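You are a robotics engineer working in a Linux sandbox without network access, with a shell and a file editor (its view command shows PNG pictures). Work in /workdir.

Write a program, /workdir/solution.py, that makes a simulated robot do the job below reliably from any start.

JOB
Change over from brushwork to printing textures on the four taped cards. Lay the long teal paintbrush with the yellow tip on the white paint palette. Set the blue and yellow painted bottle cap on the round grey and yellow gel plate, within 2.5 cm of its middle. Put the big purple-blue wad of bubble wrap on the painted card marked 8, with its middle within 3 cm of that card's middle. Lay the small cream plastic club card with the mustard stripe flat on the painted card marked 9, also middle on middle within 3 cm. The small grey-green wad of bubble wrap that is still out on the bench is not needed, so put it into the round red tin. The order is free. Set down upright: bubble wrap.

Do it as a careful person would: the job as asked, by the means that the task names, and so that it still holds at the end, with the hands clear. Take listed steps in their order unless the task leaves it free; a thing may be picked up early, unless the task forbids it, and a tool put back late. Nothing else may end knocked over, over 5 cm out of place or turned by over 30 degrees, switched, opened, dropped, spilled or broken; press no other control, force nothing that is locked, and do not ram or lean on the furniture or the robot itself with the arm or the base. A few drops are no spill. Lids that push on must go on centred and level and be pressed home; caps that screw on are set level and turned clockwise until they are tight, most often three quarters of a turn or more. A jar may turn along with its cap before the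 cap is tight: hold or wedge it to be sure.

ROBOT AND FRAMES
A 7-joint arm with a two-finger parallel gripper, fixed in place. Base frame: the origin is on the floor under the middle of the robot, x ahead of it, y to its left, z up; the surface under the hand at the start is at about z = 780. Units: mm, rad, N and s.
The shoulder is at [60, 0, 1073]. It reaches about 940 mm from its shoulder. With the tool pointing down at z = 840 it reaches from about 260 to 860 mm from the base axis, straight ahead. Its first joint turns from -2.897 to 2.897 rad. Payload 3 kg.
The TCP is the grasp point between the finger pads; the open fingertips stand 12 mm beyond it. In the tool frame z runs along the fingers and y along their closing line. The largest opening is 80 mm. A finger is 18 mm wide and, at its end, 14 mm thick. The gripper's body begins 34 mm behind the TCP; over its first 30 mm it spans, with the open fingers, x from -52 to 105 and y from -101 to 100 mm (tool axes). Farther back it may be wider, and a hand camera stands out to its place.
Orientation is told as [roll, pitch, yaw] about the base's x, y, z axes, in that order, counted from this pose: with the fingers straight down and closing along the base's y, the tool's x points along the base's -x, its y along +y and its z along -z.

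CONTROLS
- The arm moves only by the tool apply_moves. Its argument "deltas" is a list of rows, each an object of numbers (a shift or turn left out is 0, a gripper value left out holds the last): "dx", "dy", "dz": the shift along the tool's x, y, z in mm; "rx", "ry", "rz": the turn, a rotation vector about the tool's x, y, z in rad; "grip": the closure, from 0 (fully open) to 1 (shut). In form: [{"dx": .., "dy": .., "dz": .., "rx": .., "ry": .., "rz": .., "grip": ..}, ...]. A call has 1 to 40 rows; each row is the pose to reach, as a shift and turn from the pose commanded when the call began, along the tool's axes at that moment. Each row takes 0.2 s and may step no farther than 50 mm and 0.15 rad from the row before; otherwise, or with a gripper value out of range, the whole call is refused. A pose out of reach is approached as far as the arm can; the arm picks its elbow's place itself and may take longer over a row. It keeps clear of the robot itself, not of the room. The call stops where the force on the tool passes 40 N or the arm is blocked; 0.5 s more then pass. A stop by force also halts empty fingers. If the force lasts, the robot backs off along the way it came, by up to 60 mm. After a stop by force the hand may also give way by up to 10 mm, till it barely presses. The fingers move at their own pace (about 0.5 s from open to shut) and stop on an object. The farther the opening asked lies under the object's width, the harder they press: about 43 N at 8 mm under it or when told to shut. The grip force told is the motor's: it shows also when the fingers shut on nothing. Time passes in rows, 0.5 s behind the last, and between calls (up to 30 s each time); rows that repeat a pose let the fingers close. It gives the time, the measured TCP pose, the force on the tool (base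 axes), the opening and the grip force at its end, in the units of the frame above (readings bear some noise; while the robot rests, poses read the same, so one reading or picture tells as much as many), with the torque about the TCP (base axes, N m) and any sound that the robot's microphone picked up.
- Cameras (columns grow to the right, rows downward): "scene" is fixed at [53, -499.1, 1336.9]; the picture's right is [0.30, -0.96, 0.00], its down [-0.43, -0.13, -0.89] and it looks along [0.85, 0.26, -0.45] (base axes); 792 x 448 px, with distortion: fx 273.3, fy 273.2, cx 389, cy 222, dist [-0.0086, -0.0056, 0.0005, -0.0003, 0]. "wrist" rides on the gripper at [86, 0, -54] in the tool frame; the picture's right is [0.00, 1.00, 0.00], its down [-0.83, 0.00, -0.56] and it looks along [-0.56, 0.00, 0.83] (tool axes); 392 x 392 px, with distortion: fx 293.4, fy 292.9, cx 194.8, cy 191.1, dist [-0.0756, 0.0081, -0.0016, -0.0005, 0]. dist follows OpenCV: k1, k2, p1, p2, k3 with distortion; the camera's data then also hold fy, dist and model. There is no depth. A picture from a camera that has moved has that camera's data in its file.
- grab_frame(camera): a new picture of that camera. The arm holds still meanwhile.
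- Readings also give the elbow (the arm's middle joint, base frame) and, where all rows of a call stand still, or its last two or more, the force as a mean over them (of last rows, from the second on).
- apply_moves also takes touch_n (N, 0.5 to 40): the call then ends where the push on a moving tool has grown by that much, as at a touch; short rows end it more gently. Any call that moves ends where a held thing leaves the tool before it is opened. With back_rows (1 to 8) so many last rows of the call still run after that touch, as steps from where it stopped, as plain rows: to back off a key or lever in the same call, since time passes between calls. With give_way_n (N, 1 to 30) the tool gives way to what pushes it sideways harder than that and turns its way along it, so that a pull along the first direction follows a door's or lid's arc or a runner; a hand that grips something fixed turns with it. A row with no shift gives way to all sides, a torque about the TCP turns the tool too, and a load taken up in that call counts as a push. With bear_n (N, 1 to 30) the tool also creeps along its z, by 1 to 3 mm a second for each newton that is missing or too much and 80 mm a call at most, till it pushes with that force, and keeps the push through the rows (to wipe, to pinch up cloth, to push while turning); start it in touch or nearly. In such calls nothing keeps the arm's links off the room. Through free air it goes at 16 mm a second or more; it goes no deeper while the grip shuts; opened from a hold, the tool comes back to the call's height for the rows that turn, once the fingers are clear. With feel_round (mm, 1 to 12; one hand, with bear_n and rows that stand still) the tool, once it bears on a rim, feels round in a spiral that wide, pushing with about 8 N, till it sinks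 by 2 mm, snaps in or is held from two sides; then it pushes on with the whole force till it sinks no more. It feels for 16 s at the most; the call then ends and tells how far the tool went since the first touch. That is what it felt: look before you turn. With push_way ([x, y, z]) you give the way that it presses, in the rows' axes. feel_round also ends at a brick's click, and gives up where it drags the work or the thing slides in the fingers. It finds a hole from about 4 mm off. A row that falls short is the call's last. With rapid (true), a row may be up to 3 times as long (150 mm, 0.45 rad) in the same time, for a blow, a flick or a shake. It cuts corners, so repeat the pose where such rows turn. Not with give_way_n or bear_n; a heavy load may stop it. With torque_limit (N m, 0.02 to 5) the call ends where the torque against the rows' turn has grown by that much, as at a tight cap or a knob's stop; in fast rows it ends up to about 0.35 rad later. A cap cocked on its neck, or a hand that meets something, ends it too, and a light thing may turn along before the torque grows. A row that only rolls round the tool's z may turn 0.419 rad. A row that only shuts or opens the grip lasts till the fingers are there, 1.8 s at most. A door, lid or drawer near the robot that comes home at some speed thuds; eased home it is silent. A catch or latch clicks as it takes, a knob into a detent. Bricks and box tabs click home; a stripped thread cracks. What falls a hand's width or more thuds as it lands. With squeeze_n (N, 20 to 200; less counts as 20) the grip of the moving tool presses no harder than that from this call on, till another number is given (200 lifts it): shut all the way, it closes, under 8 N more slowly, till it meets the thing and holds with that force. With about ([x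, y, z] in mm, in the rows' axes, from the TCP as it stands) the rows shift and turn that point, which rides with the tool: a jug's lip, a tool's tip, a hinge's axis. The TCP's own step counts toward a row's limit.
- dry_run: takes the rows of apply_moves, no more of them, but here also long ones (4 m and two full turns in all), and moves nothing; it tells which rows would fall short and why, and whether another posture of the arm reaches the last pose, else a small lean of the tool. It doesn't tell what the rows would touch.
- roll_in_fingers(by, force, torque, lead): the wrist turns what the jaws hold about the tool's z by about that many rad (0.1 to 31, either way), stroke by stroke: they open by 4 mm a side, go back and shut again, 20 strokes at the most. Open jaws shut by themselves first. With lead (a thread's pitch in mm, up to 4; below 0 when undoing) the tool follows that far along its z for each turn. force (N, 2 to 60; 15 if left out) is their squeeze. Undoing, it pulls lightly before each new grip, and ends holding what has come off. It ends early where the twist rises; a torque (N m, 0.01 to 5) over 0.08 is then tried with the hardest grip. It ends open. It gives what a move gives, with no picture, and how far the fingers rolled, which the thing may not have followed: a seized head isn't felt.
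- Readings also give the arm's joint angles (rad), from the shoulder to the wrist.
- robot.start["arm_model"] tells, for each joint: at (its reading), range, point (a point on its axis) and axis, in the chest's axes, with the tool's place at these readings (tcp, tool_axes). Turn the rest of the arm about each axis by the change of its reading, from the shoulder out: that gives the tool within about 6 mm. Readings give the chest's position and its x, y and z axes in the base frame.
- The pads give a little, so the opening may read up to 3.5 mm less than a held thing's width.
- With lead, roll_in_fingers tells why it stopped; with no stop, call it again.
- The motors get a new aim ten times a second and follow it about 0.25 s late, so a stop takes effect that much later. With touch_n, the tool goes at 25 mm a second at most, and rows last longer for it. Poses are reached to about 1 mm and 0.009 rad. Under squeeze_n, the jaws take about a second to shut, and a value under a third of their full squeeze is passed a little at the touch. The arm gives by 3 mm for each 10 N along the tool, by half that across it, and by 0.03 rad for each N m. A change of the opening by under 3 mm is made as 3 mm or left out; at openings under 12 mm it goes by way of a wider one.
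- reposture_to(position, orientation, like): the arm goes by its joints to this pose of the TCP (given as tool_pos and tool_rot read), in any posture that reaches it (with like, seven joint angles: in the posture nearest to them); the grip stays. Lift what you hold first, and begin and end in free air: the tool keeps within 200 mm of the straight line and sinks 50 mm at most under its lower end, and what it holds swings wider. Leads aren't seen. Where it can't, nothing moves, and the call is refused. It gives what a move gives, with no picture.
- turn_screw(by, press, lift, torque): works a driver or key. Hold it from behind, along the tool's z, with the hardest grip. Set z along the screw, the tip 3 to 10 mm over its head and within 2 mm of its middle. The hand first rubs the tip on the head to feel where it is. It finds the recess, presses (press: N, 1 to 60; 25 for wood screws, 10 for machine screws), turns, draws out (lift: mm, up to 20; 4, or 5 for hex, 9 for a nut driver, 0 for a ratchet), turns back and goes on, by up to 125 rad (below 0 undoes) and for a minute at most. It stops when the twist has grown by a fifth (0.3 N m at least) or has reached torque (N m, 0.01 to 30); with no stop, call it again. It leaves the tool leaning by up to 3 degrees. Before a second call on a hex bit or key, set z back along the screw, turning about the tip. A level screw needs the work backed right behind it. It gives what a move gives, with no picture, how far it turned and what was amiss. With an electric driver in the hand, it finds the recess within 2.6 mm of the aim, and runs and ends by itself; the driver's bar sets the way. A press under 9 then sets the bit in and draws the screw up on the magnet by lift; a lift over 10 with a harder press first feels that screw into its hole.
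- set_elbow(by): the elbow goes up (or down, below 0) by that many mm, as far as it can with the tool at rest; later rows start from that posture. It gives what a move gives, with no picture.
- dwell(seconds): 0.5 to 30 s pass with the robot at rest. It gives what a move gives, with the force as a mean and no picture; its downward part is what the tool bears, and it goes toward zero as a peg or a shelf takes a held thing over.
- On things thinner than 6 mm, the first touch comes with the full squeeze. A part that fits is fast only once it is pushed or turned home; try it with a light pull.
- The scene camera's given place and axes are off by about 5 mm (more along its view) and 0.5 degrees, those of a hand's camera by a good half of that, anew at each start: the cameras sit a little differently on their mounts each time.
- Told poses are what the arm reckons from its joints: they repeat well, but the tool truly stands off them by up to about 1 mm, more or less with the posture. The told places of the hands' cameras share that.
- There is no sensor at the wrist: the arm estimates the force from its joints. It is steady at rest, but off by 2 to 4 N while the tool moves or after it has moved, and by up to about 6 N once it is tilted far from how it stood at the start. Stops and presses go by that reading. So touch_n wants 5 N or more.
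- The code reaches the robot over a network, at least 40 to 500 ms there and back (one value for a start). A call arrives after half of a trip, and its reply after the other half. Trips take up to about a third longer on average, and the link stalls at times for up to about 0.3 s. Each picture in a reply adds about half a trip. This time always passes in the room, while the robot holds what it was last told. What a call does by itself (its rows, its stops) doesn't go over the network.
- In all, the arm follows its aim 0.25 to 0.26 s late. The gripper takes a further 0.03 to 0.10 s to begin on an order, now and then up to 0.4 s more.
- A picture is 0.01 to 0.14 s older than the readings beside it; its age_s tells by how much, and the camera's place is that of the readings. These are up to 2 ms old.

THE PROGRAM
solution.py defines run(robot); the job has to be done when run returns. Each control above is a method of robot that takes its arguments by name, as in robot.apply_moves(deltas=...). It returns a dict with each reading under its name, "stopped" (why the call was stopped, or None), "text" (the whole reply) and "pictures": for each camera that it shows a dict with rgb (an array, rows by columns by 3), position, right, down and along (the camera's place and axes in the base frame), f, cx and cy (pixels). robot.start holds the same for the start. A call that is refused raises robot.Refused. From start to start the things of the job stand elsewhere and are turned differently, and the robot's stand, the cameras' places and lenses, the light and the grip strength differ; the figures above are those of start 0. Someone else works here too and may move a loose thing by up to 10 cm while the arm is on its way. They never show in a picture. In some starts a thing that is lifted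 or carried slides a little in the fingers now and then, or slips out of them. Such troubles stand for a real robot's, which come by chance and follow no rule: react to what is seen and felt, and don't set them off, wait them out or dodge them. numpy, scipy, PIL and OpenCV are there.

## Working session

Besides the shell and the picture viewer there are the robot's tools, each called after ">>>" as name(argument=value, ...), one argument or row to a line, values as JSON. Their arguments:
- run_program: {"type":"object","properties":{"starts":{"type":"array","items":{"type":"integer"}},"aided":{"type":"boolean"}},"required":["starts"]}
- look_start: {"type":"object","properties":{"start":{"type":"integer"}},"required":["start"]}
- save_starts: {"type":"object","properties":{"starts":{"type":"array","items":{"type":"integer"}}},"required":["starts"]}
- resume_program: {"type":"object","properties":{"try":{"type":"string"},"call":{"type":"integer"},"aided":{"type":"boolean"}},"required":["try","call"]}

Start 0 reads:
time: 0.0
tool_pos: [336.6, 392.2, 1084.6]
tool_rot: [0.0, -0.002, 0.0]
wrist_force: [0.0, 0.0, 0.0]
moment: [0.0, 0.0, 0.0]
width: 80.0
finger_force: 0.2
joint angles: [0.951, -0.213, 0.005, 2.272, 0.0, 1.08, 0.956]
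elbow: [68.1, 12.0, 1398.9]
chest position: [0.0, -0.0, 1073.1]
chest axes: [[1.0, 0.0, 0.0], [0.0, 1.0, 0.0], [0.0, 0.0, 1.0]]
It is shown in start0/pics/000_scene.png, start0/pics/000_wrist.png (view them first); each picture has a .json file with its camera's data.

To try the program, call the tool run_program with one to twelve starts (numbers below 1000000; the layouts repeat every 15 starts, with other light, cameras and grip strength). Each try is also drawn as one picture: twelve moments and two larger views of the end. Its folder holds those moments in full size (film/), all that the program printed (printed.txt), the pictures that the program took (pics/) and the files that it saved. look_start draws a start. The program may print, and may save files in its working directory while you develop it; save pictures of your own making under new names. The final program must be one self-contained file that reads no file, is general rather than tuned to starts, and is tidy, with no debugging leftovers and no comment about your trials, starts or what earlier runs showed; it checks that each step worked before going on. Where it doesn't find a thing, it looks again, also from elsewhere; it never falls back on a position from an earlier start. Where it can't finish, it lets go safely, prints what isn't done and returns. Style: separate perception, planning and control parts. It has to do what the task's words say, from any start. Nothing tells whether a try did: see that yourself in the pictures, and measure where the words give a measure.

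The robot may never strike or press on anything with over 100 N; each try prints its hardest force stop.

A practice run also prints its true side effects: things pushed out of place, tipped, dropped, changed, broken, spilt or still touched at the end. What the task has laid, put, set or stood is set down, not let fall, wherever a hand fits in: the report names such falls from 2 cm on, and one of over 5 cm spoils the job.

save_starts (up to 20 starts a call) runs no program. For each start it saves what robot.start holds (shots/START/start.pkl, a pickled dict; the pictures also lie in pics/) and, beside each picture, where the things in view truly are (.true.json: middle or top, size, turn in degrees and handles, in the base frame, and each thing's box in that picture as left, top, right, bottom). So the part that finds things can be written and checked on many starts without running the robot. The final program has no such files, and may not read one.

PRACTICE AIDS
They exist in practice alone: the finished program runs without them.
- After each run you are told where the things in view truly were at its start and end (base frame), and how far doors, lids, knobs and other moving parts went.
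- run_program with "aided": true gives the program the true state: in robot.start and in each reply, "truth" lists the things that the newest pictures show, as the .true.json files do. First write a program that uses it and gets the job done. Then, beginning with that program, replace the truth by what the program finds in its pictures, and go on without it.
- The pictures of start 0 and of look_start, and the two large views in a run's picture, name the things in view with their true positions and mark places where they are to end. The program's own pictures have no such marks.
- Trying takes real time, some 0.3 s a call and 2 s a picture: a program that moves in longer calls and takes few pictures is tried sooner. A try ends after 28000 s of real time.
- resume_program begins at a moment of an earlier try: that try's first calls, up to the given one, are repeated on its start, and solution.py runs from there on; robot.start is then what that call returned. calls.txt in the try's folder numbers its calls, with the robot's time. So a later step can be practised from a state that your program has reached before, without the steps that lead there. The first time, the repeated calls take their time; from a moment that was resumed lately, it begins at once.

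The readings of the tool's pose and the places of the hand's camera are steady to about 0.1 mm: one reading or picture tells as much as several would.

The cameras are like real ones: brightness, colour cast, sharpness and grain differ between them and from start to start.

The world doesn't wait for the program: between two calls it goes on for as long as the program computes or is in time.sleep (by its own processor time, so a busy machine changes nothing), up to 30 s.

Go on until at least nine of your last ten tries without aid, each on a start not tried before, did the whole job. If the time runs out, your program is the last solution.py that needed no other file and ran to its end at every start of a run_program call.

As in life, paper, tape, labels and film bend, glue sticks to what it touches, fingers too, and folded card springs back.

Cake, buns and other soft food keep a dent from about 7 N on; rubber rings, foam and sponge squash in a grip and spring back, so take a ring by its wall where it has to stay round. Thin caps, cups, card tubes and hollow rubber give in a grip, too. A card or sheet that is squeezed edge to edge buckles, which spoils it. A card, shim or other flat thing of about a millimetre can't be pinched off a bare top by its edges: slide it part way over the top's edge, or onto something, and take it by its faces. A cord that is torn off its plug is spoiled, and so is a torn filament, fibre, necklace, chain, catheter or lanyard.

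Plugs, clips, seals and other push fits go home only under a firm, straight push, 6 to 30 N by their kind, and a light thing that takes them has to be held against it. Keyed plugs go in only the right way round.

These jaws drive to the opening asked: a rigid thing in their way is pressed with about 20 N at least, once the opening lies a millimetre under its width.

```bash
cd /workdir; ls -laR . | head -50; cat start0/pics/*.json; nproc; free -g; python3 -V; pip list 2>/dev/null
```

```text
.:
total 16
drwxr-xr-x  4 agent agent 4096 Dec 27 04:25 .
drwxr-xr-x 22 root  root  4096 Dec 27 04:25 ..
drwxr-xr-x  2 agent agent 4096 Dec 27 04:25 pics
drwxr-xr-x  3 agent agent 4096 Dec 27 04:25 start0

./pics:
total 8
drwxr-xr-x 2 agent agent 4096 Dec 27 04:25 .
drwxr-xr-x 4 agent agent 4096 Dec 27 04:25 ..

./start0:
total 12
drwxr-xr-x 3 agent agent 4096 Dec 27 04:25 .
drwxr-xr-x 4 agent agent 4096 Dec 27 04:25 ..
drwxr-xr-x 2 agent agent 4096 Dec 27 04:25 pics

./start0/pics:
total 768
drwxr-xr-x 2 agent agent   4096 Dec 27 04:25 .
drwxr-xr-x 3 agent agent   4096 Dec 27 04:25 ..
-rw-r--r-- 1 agent agent    276 Jan  1  1970 000_scene.json
-rw-r--r-- 1 agent agent 535211 Jan  1  1970 000_scene.png
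-rw-r--r-- 1 agent agent    273 Jan  1  1970 000_wrist.json
-rw-r--r-- 1 agent agent 233171 Jan  1  1970 000_wrist.png
{"position": [53.0, -499.1, 1336.9], "right": [0.2963, -0.9551, 0.0], "down": [-0.4303, -0.1335, -0.8928], "along": [0.8527, 0.2646, -0.4505], "f": 273.3, "cx": 389.0, "cy": 222.0, "fy": 273.2, "dist": [-0.0086, -0.0056, 0.0005, -0.0003, 0], "model": "radial", "age_s": 0.095}{"position": [251.4, 391.7, 1137.6], "right": [-0.0009, 1.0, 0.0006], "down": [0.8261, 0.0003, 0.5635], "along": [0.5635, 0.0011, -0.8261], "f": 293.4, "cx": 194.8, "cy": 191.1, "fy": 292.9, "dist": [-0.0756, 0.0081, -0.0016, -0.0005, 0], "model": "radial", "age_s": 0.031}2
               total        used        free      shared  buff/cache   available
Mem:               3           0           3           0           0           3
Swap:              0           0           0
Python 3.13.15
```

View /workdir/start0/pics/000_scene.png

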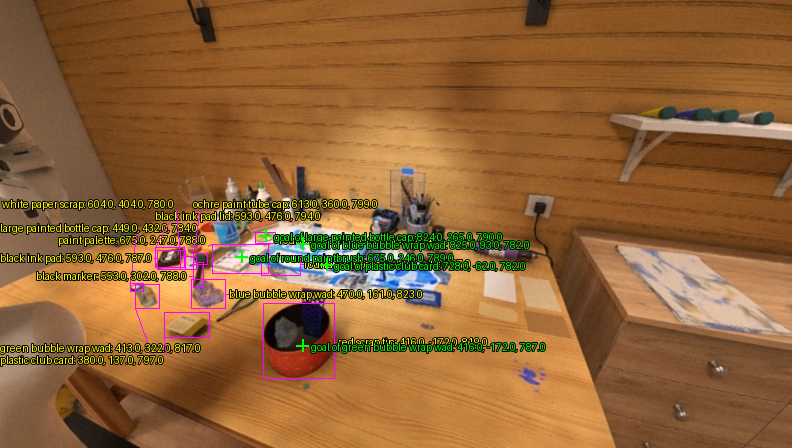

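View /workdir/start0/pics/000_wrist.png

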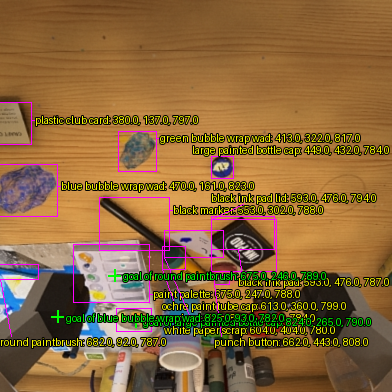

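>>> save_starts(
  starts=[0,1,2,3,4,5,6,7,8,9,10,11,12,13,14],
)

```text
shots/0: start.pkl, pics/000_scene.true.json, pics/000_wrist.true.json
shots/1: start.pkl, pics/000_scene.true.json, pics/000_wrist.true.json
shots/2: start.pkl, pics/000_scene.true.json, pics/000_wrist.true.json
shots/3: start.pkl, pics/000_scene.true.json, pics/000_wrist.true.json
shots/4: start.pkl, pics/000_scene.true.json, pics/000_wrist.true.json
shots/5: start.pkl, pics/000_scene.true.json, pics/000_wrist.true.json
shots/6: start.pkl, pics/000_scene.true.json, pics/000_wrist.true.json
shots/7: start.pkl, pics/000_scene.true.json, pics/000_wrist.true.json
shots/8: start.pkl, pics/000_scene.true.json, pics/000_wrist.true.json
shots/9: start.pkl, pics/000_scene.true.json, pics/000_wrist.true.json
shots/10: start.pkl, pics/000_scene.true.json, pics/000_wrist.true.json
shots/11: start.pkl, pics/000_scene.true.json, pics/000_wrist.true.json
shots/12: start.pkl, pics/000_scene.true.json, pics/000_wrist.true.json
shots/13: start.pkl, pics/000_scene.true.json, pics/000_wrist.true.json
shots/14: start.pkl, pics/000_scene.true.json, pics/000_wrist.true.json
```

```bash
cd /workdir; python3 -c "
import numpy, scipy, cv2, PIL
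print(numpy.__version__, scipy.__version__, cv2.__version__, PIL.__version__)
"; python3 -c "help('modules')" 2>/dev/null | tail -80; ls -R shots | head -30
```

```text
2.3.5 1.16.1 4.12.0 12.3.0
__future__          _string             fileinput           resource
__hello__           _strptime           fnmatch             rlcompleter
__phello__          _struct             fractions           robot_link
_abc                _suggestions        fsspec              runpy
_aix_support        _symtable           ftplib              sched
_android_support    _sysconfig          functools           scipy
_apple_support      _sysconfigdata__linux_x86_64-linux-gnu gc                  secrets
_ast                _testbuffer         genericpath         select
_asyncio            _testcapi           getopt              selectors
_bisect             _testclinic         getpass             shelve
_blake2             _testclinic_limited gettext             shlex
_bz2                _testexternalinspection glfw                shutil
_codecs             _testimportmultiple glob                signal
_codecs_cn          _testinternalcapi   graphlib            site
_codecs_hk          _testlimitedcapi    grp                 smtplib
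_codecs_iso2022     _testmultiphase     gzip                socket
_codecs_jp          _testsinglephase    hashlib             socketserver
_codecs_kr          _thread             heapq               sqlite3
_codecs_tw          _threading_local    hmac                sre_compile
_collections        _tokenize           html                sre_constants
_collections_abc    _tracemalloc        http                sre_parse
_colorize           _typing             idlelib             ssl
_compat_pickle      _uuid               imaplib             stat
_compression        _warnings           importlib           statistics
_contextvars        _weakref            importlib_resources string
_csv                _weakrefset         inspect             stringprep
_ctypes             _xxtestfuzz         io                  struct
_ctypes_test        _zoneinfo           ipaddress           subprocess
_curses             abc                 itertools           symtable
_curses_panel       absl                json                sys
_datetime           antigravity         keyword             sysconfig
_dbm                argparse            linecache           syslog
_decimal            array               locale              tabnanny
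_elementtree        ast                 logging             tarfile
_functools          asyncio             lzma                tempfile
_gdbm               atexit              mailbox             termios
_hashlib            base64              marshal             test
_heapq              bdb                 math                textwrap
_imp                binascii            mimetypes           this
_interpchannels     bisect              mmap                threading
_interpqueues       builtins            modulefinder        time
_interpreters       bz2                 mujoco              timeit
_io                 cProfile            multiprocessing     tkinter
_ios_support        calendar            netrc               token
_json               cmath               ntpath              tokenize
_locale             cmd                 nturl2path          tomllib
_lsprof             code                numbers             trace
_lzma               codecs              numpy               traceback
_markupbase         codeop              opcode              tracemalloc
_md5                collections         operator            tty
_multibytecodec     colorsys            optparse            turtle
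_multiprocessing    compileall          os                  turtledemo
_opcode             concurrent          pathlib             types
_opcode_metadata    configparser        pdb                 typing
_operator           contextlib          pickle              typing_extensions
_osx_support        contextvars         pickletools         unicodedata
_pickle             copy                pkgutil             unittest
_posixshmem         copyreg             platform            urllib
_posixsubprocess    csv                 plistlib            uuid
_py_abc             ctypes              poplib              venv
_pydatetime         curses              posix               warnings
_pydecimal          cv2                 posixpath           wave
_pyio               dataclasses         pprint              weakref
_pylong             datetime            profile             webbrowser
_pyrepl             dbm                 pstats              wsgiref
_queue              decimal             pty                 xml
_random             difflib             pwd                 xmlrpc
_sha1               dis                 py_compile          xxlimited
_sha2               doctest             pyclbr              xxlimited_35
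_sha3               email               pydoc               xxsubtype
_signal             encodings           pydoc_data          zipapp
_sitebuiltins       ensurepip           pyexpat             zipfile
_socket             enum                queue               zipimport
_sqlite3            errno               quopri              zipp
_sre                etils               random              zlib
_ssl                faulthandler        re                  zoneinfo

Enter any module name to get more help.  Or, type "modules spam" to search
for modules whose name or summary contain the string "spam".

shots:
0
1
10
11
12
13
14
2
3
4
5
6
7
8
9

shots/0:
pics
start.pkl

shots/0/pics:
000_scene.json
000_scene.png
000_scene.true.json
000_wrist.json
000_wrist.png
000_wrist.true.json

shots/1:
```

```bash
cd /workdir; python3 -c "
import pickle, json
d=pickle.load(open('shots/0/start.pkl','rb'))
for k,v in d.items():
    if k=='pictures':
        for c,p in v.items():
            print(c,{a:(b if a!='rgb' else b.shape) for a,b in p.items()})
    else: print(k,':',v)
"; cat shots/0/pics/000_scene.true.json; echo; cat shots/0/pics/000_wrist.true.json
```

```text
stopped : None
text : time: 0.0
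tool_pos: [336.6, 392.2, 1084.6]
tool_rot: [0.0, -0.002, 0.0]
wrist_force: [0.0, 0.0, 0.0]
moment: [0.0, 0.0, 0.0]
width: 80.0
finger_force: 0.2
joint angles: [0.951, -0.213, 0.005, 2.272, 0.0, 1.08, 0.956]
elbow: [68.1, 12.0, 1398.9]
chest position: [0.0, -0.0, 1073.1]
chest axes: [[1.0, 0.0, 0.0], [0.0, 1.0, 0.0], [0.0, 0.0, 1.0]]
time : 0.0
tool_pos : [336.6, 392.2, 1084.6]
tool_rot : [0.0, -0.002, 0.0]
wrist_force : [0.0, 0.0, 0.0]
moment : [0.0, 0.0, 0.0]
width : 80.0
finger_force : 0.2
joint angles : [0.951, -0.213, 0.005, 2.272, 0.0, 1.08, 0.956]
elbow : [68.1, 12.0, 1398.9]
chest position : [0.0, -0.0, 1073.1]
chest axes : [[1.0, 0.0, 0.0], [0.0, 1.0, 0.0], [0.0, 0.0, 1.0]]
scene {'position': array([  53. , -499.1, 1336.9]), 'right': array([ 0.2963, -0.9551,  0.    ]), 'down': array([-0.4303, -0.1335, -0.8928]), 'along': array([ 0.8527,  0.2646, -0.4505]), 'f': 273.3, 'cx': 389.0, 'cy': 222.0, 'fy': 273.2, 'dist': array([-0.0086, -0.0056,  0.0005, -0.0003,  0.    ]), 'model': 'radial', 'age_s': 0.095, 'rgb': (448, 792, 3)}
wrist {'position': array([ 251.4,  391.7, 1137.6]), 'right': array([-9.e-04,  1.e+00,  6.e-04]), 'down': array([8.261e-01, 3.000e-04, 5.635e-01]), 'along': array([ 0.5635,  0.0011, -0.8261]), 'f': 293.4, 'cx': 194.8, 'cy': 191.1, 'fy': 292.9, 'dist': array([-0.0756,  0.0081, -0.0016, -0.0005,  0.    ]), 'model': 'radial', 'age_s': 0.031, 'rgb': (392, 392, 3)}
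arm_model : {'at': [0.95103, -0.21241, 0.00524, 2.27259, 0.00035, 1.08106, 0.95661], 'range': [[-2.86234, 2.86234], [-1.72788, 1.72788], [-2.86234, 2.86234], [0.10472, 3.03687], [-2.86234, 2.86234], [-0.57596, 3.12414], [-3.64774, 2.07694]], 'point': [[60.0, 0.0, 0.0], [60.0, 0.0, 0.0], [21.3, -54.2, 308.9], [67.8, 11.7, 326.3], [285.7, 320.2, 218.6], [285.7, 320.2, 218.6], [336.6, 392.1, 111.7]], 'axis': [[0.0, 0.0, 1.0], [-0.814, 0.5809, 0.0], [-0.1225, -0.1716, 0.9775], [-0.817, 0.5767, -0.0011], [0.5094, 0.7208, -0.47], [-0.8169, 0.5768, -0.0008], [0.001, -0.0001, -1.0]], 'slides': [False, False, False, False, False, False, False], 'tcp': [336.7, 392.1, 11.7], 'tool_axes': [[-1.0, 0.0006, -0.001], [0.0006, 1.0, -0.0001], [0.001, -0.0001, -1.0]]}
{"time_s": 0.0, "things": [{"name": "round paintbrush", "centre": [682.0, 92.0, 787.0], "size": [200.0, 8.0, 8.0], "yaw": 75.0, "tilt": 1, "foot_top_z": [780.0, 793.0], "box": [261, 255, 300, 275]}, {"name": "paint palette", "centre": [675.0, 247.0, 788.0], "size": [114.0, 144.0, 12.0], "yaw": -89.0, "tilt": 0, "foot_top_z": [782.0, 794.0], "box": [212, 244, 268, 273]}, {"name": "large painted bottle cap", "centre": [449.0, 432.0, 784.0], "size": [31.0, 31.0, 9.0], "yaw": -19.0, "tilt": 0, "foot_top_z": [780.0, 789.0], "box": [130, 283, 143, 291]}, {"name": "round gel plate", "centre": [824.0, 265.0, 784.0], "size": [76.0, 76.0, 5.0], "yaw": -90.0, "tilt": 0, "foot_top_z": [782.0, 787.0], "box": [255, 232, 275, 243]}, {"name": "blue bubble wrap wad", "centre": [470.0, 161.0, 823.0], "size": [70.0, 66.0, 86.0], "yaw": -89.0, "tilt": 0, "foot_top_z": [780.0, 866.0], "box": [191, 279, 225, 308]}, {"name": "number 8 card", "top": [825.0, 93.0, 782.0], "size": [120.0, 72.0], "yaw": -90.0}, {"name": "green bubble wrap wad", "centre":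 [413.0, 322.0, 817.0], "size": [34.0, 40.0, 74.0], "yaw": 20.0, "tilt": 0, "foot_top_z": [780.0, 854.0], "box": [135, 284, 159, 308]}, {"name": "red scrap tin", "centre": [416.0, -172.0, 819.0], "size": [141.0, 141.0, 78.0], "yaw": -18.0, "tilt": 0, "foot_top_z": [780.0, 858.0], "box": [263, 303, 334, 378]}, {"name": "plastic club card", "centre": [380.0, 137.0, 797.0], "size": [86.0, 54.0, 1.0], "yaw": -90.0, "tilt": 0, "foot_top_z": [796.0, 797.0], "box": [164, 312, 209, 337]}, {"name": "number 9 card", "top": [728.0, -62.0, 782.0], "size": [120.0, 72.0], "yaw": -90.0}, {"name": "black marker", "centre": [553.0, 302.0, 788.0], "size": [135.0, 15.0, 15.0], "yaw": -137.0, "tilt": 0, "foot_top_z": [779.0, 796.0], "box": [193, 262, 203, 287]}, {"name": "black ink pad lid", "centre": [593.0, 476.0, 794.0], "size": [92.0, 64.0, 11.0], "yaw": -138.0, "tilt": 0, "foot_top_z": [789.0, 800.0], "box": [155, 247, 184, 267]}, {"name": "ochre paint tube cap", "centre": [613.0, 360.0, 799.0], "size": [36.0, 36.0, 16.0], "yaw": 118.0, "tilt": 81, "foot_top_z": [778.0, 820.0], "box": [193, 253, 207, 264]}, {"name": "white paper scrap", "centre": [604.0, 404.0, 780.0], "corners": [[633.0, 447.0, 780.0], [633.0, 447.0, 780.0], [570.0, 409.0, 780.0], [578.0, 344.0, 780.0]], "top_z": 780.0, "own_corners": [[570.0, 409.0, 780.0], [578.0, 344.0, 780.0], [633.0, 420.0, 780.0], [633.0, 447.0, 780.0]], "lies_open": 1.0, "box": [180, 256, 196, 269]}, {"name": "black ink pad", "centre": [593.0, 476.0, 787.0], "size": [92.0, 64.0, 14.0], "yaw": -138.0, "tilt": 0, "foot_top_z": [780.0, 794.0], "box": [157, 250, 185, 269]}, {"name": "punch button", "centre": [662.0, 443.0, 808.0], "moves": "slides", "axis": [0.0, 0.0, -1.0], "now": -0.0, "shut_open": [0.0, 4.0]}]}
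{"time_s": 0.0, "things": [{"name": "round paintbrush", "centre": [682.0, 92.0, 787.0], "size": [200.0, 8.0, 8.0], "yaw": 75.0, "tilt": 1, "foot_top_z": [780.0, 793.0], "box": [-15, 264, 38, 279]}, {"name": "paint palette", "centre": [675.0, 247.0, 788.0], "size": [114.0, 144.0, 12.0], "yaw": -89.0, "tilt": 0, "foot_top_z": [782.0, 794.0], "box": [73, 244, 149, 302]}, {"name": "large painted bottle cap", "centre": [449.0, 432.0, 784.0], "size": [31.0, 31.0, 9.0], "yaw": -19.0, "tilt": 0, "foot_top_z": [780.0, 789.0], "box": [211, 156, 233, 178]}, {"name": "round gel plate", "centre": [824.0, 265.0, 784.0], "size": [76.0, 76.0, 5.0], "yaw": -90.0, "tilt": 0, "foot_top_z": [782.0, 787.0], "box": [116, 308, 151, 331]}, {"name": "blue bubble wrap wad", "centre": [470.0, 161.0, 823.0], "size": [70.0, 66.0, 86.0], "yaw": -89.0, "tilt": 0, "foot_top_z": [780.0, 866.0], "box": [-4, 164, 57, 216]}, {"name": "number 8 card", "top": [825.0, 93.0, 782.0], "size": [120.0, 72.0], "yaw": -90.0}, {"name": "green bubble wrap wad", "centre": [413.0, 322.0, 817.0], "size": [34.0, 40.0, 74.0], "yaw": 20.0, "tilt": 0, "foot_top_z": [780.0, 854.0], "box": [118, 131, 156, 171]}, {"name": "red scrap tin", "centre": [416.0, -172.0, 819.0], "size": [141.0, 141.0, 78.0], "yaw": -18.0, "tilt": 0, "foot_top_z": [780.0, 858.0]}, {"name": "plastic club card", "centre": [380.0, 137.0, 797.0], "size": [86.0, 54.0, 1.0], "yaw": -90.0, "tilt": 0, "foot_top_z": [796.0, 797.0], "box": [-15, 102, 31, 144]}, {"name": "number 9 card", "top": [728.0, -62.0, 782.0], "size": [120.0, 72.0], "yaw": -90.0}, {"name": "black marker", "centre": [553.0, 302.0, 788.0], "size": [135.0, 15.0, 15.0], "yaw": -137.0, "tilt": 0, "foot_top_z": [779.0, 796.0], "box": [99, 197, 169, 250]}, {"name": "black ink pad lid", "centre":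 [593.0, 476.0, 794.0], "size": [92.0, 64.0, 11.0], "yaw": -138.0, "tilt": 0, "foot_top_z": [789.0, 800.0], "box": [211, 219, 276, 271]}, {"name": "ochre paint tube cap", "centre": [613.0, 360.0, 799.0], "size": [36.0, 36.0, 16.0], "yaw": 118.0, "tilt": 81, "foot_top_z": [778.0, 820.0], "box": [162, 246, 185, 269]}, {"name": "white paper scrap", "centre": [604.0, 404.0, 780.0], "corners": [[633.0, 447.0, 780.0], [633.0, 447.0, 780.0], [570.0, 409.0, 780.0], [578.0, 344.0, 780.0]], "top_z": 780.0, "own_corners": [[570.0, 409.0, 780.0], [578.0, 344.0, 780.0], [633.0, 420.0, 780.0], [633.0, 447.0, 780.0]], "lies_open": 1.0, "box": [164, 230, 223, 257]}, {"name": "black ink pad", "centre": [593.0, 476.0, 787.0], "size": [92.0, 64.0, 14.0], "yaw": -138.0, "tilt": 0, "foot_top_z": [780.0, 794.0], "box": [211, 216, 274, 249]}, {"name": "punch button", "centre": [662.0, 443.0, 808.0], "moves": "slides", "axis": [0.0, 0.0, -1.0], "now": -0.0, "shut_open": [0.0, 4.0], "box": [214, 275, 229, 284]}]}
```

```bash
cd /workdir; mkdir -p dev view; python3 -c "
import cv2
a=cv2.imread('shots/0/pics/000_scene.png')
cv2.imwrite('view/a.png',cv2.resize(a[150:400,100:580],None,fx=3,fy=3,interpolation=cv2.INTER_CUBIC))
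a=cv2.imread('shots/0/pics/000_wrist.png')
cv2.imwrite('view/b.png',cv2.resize(a,None,fx=3,fy=3,interpolation=cv2.INTER_CUBIC))
"
```

```text
(no output)
```

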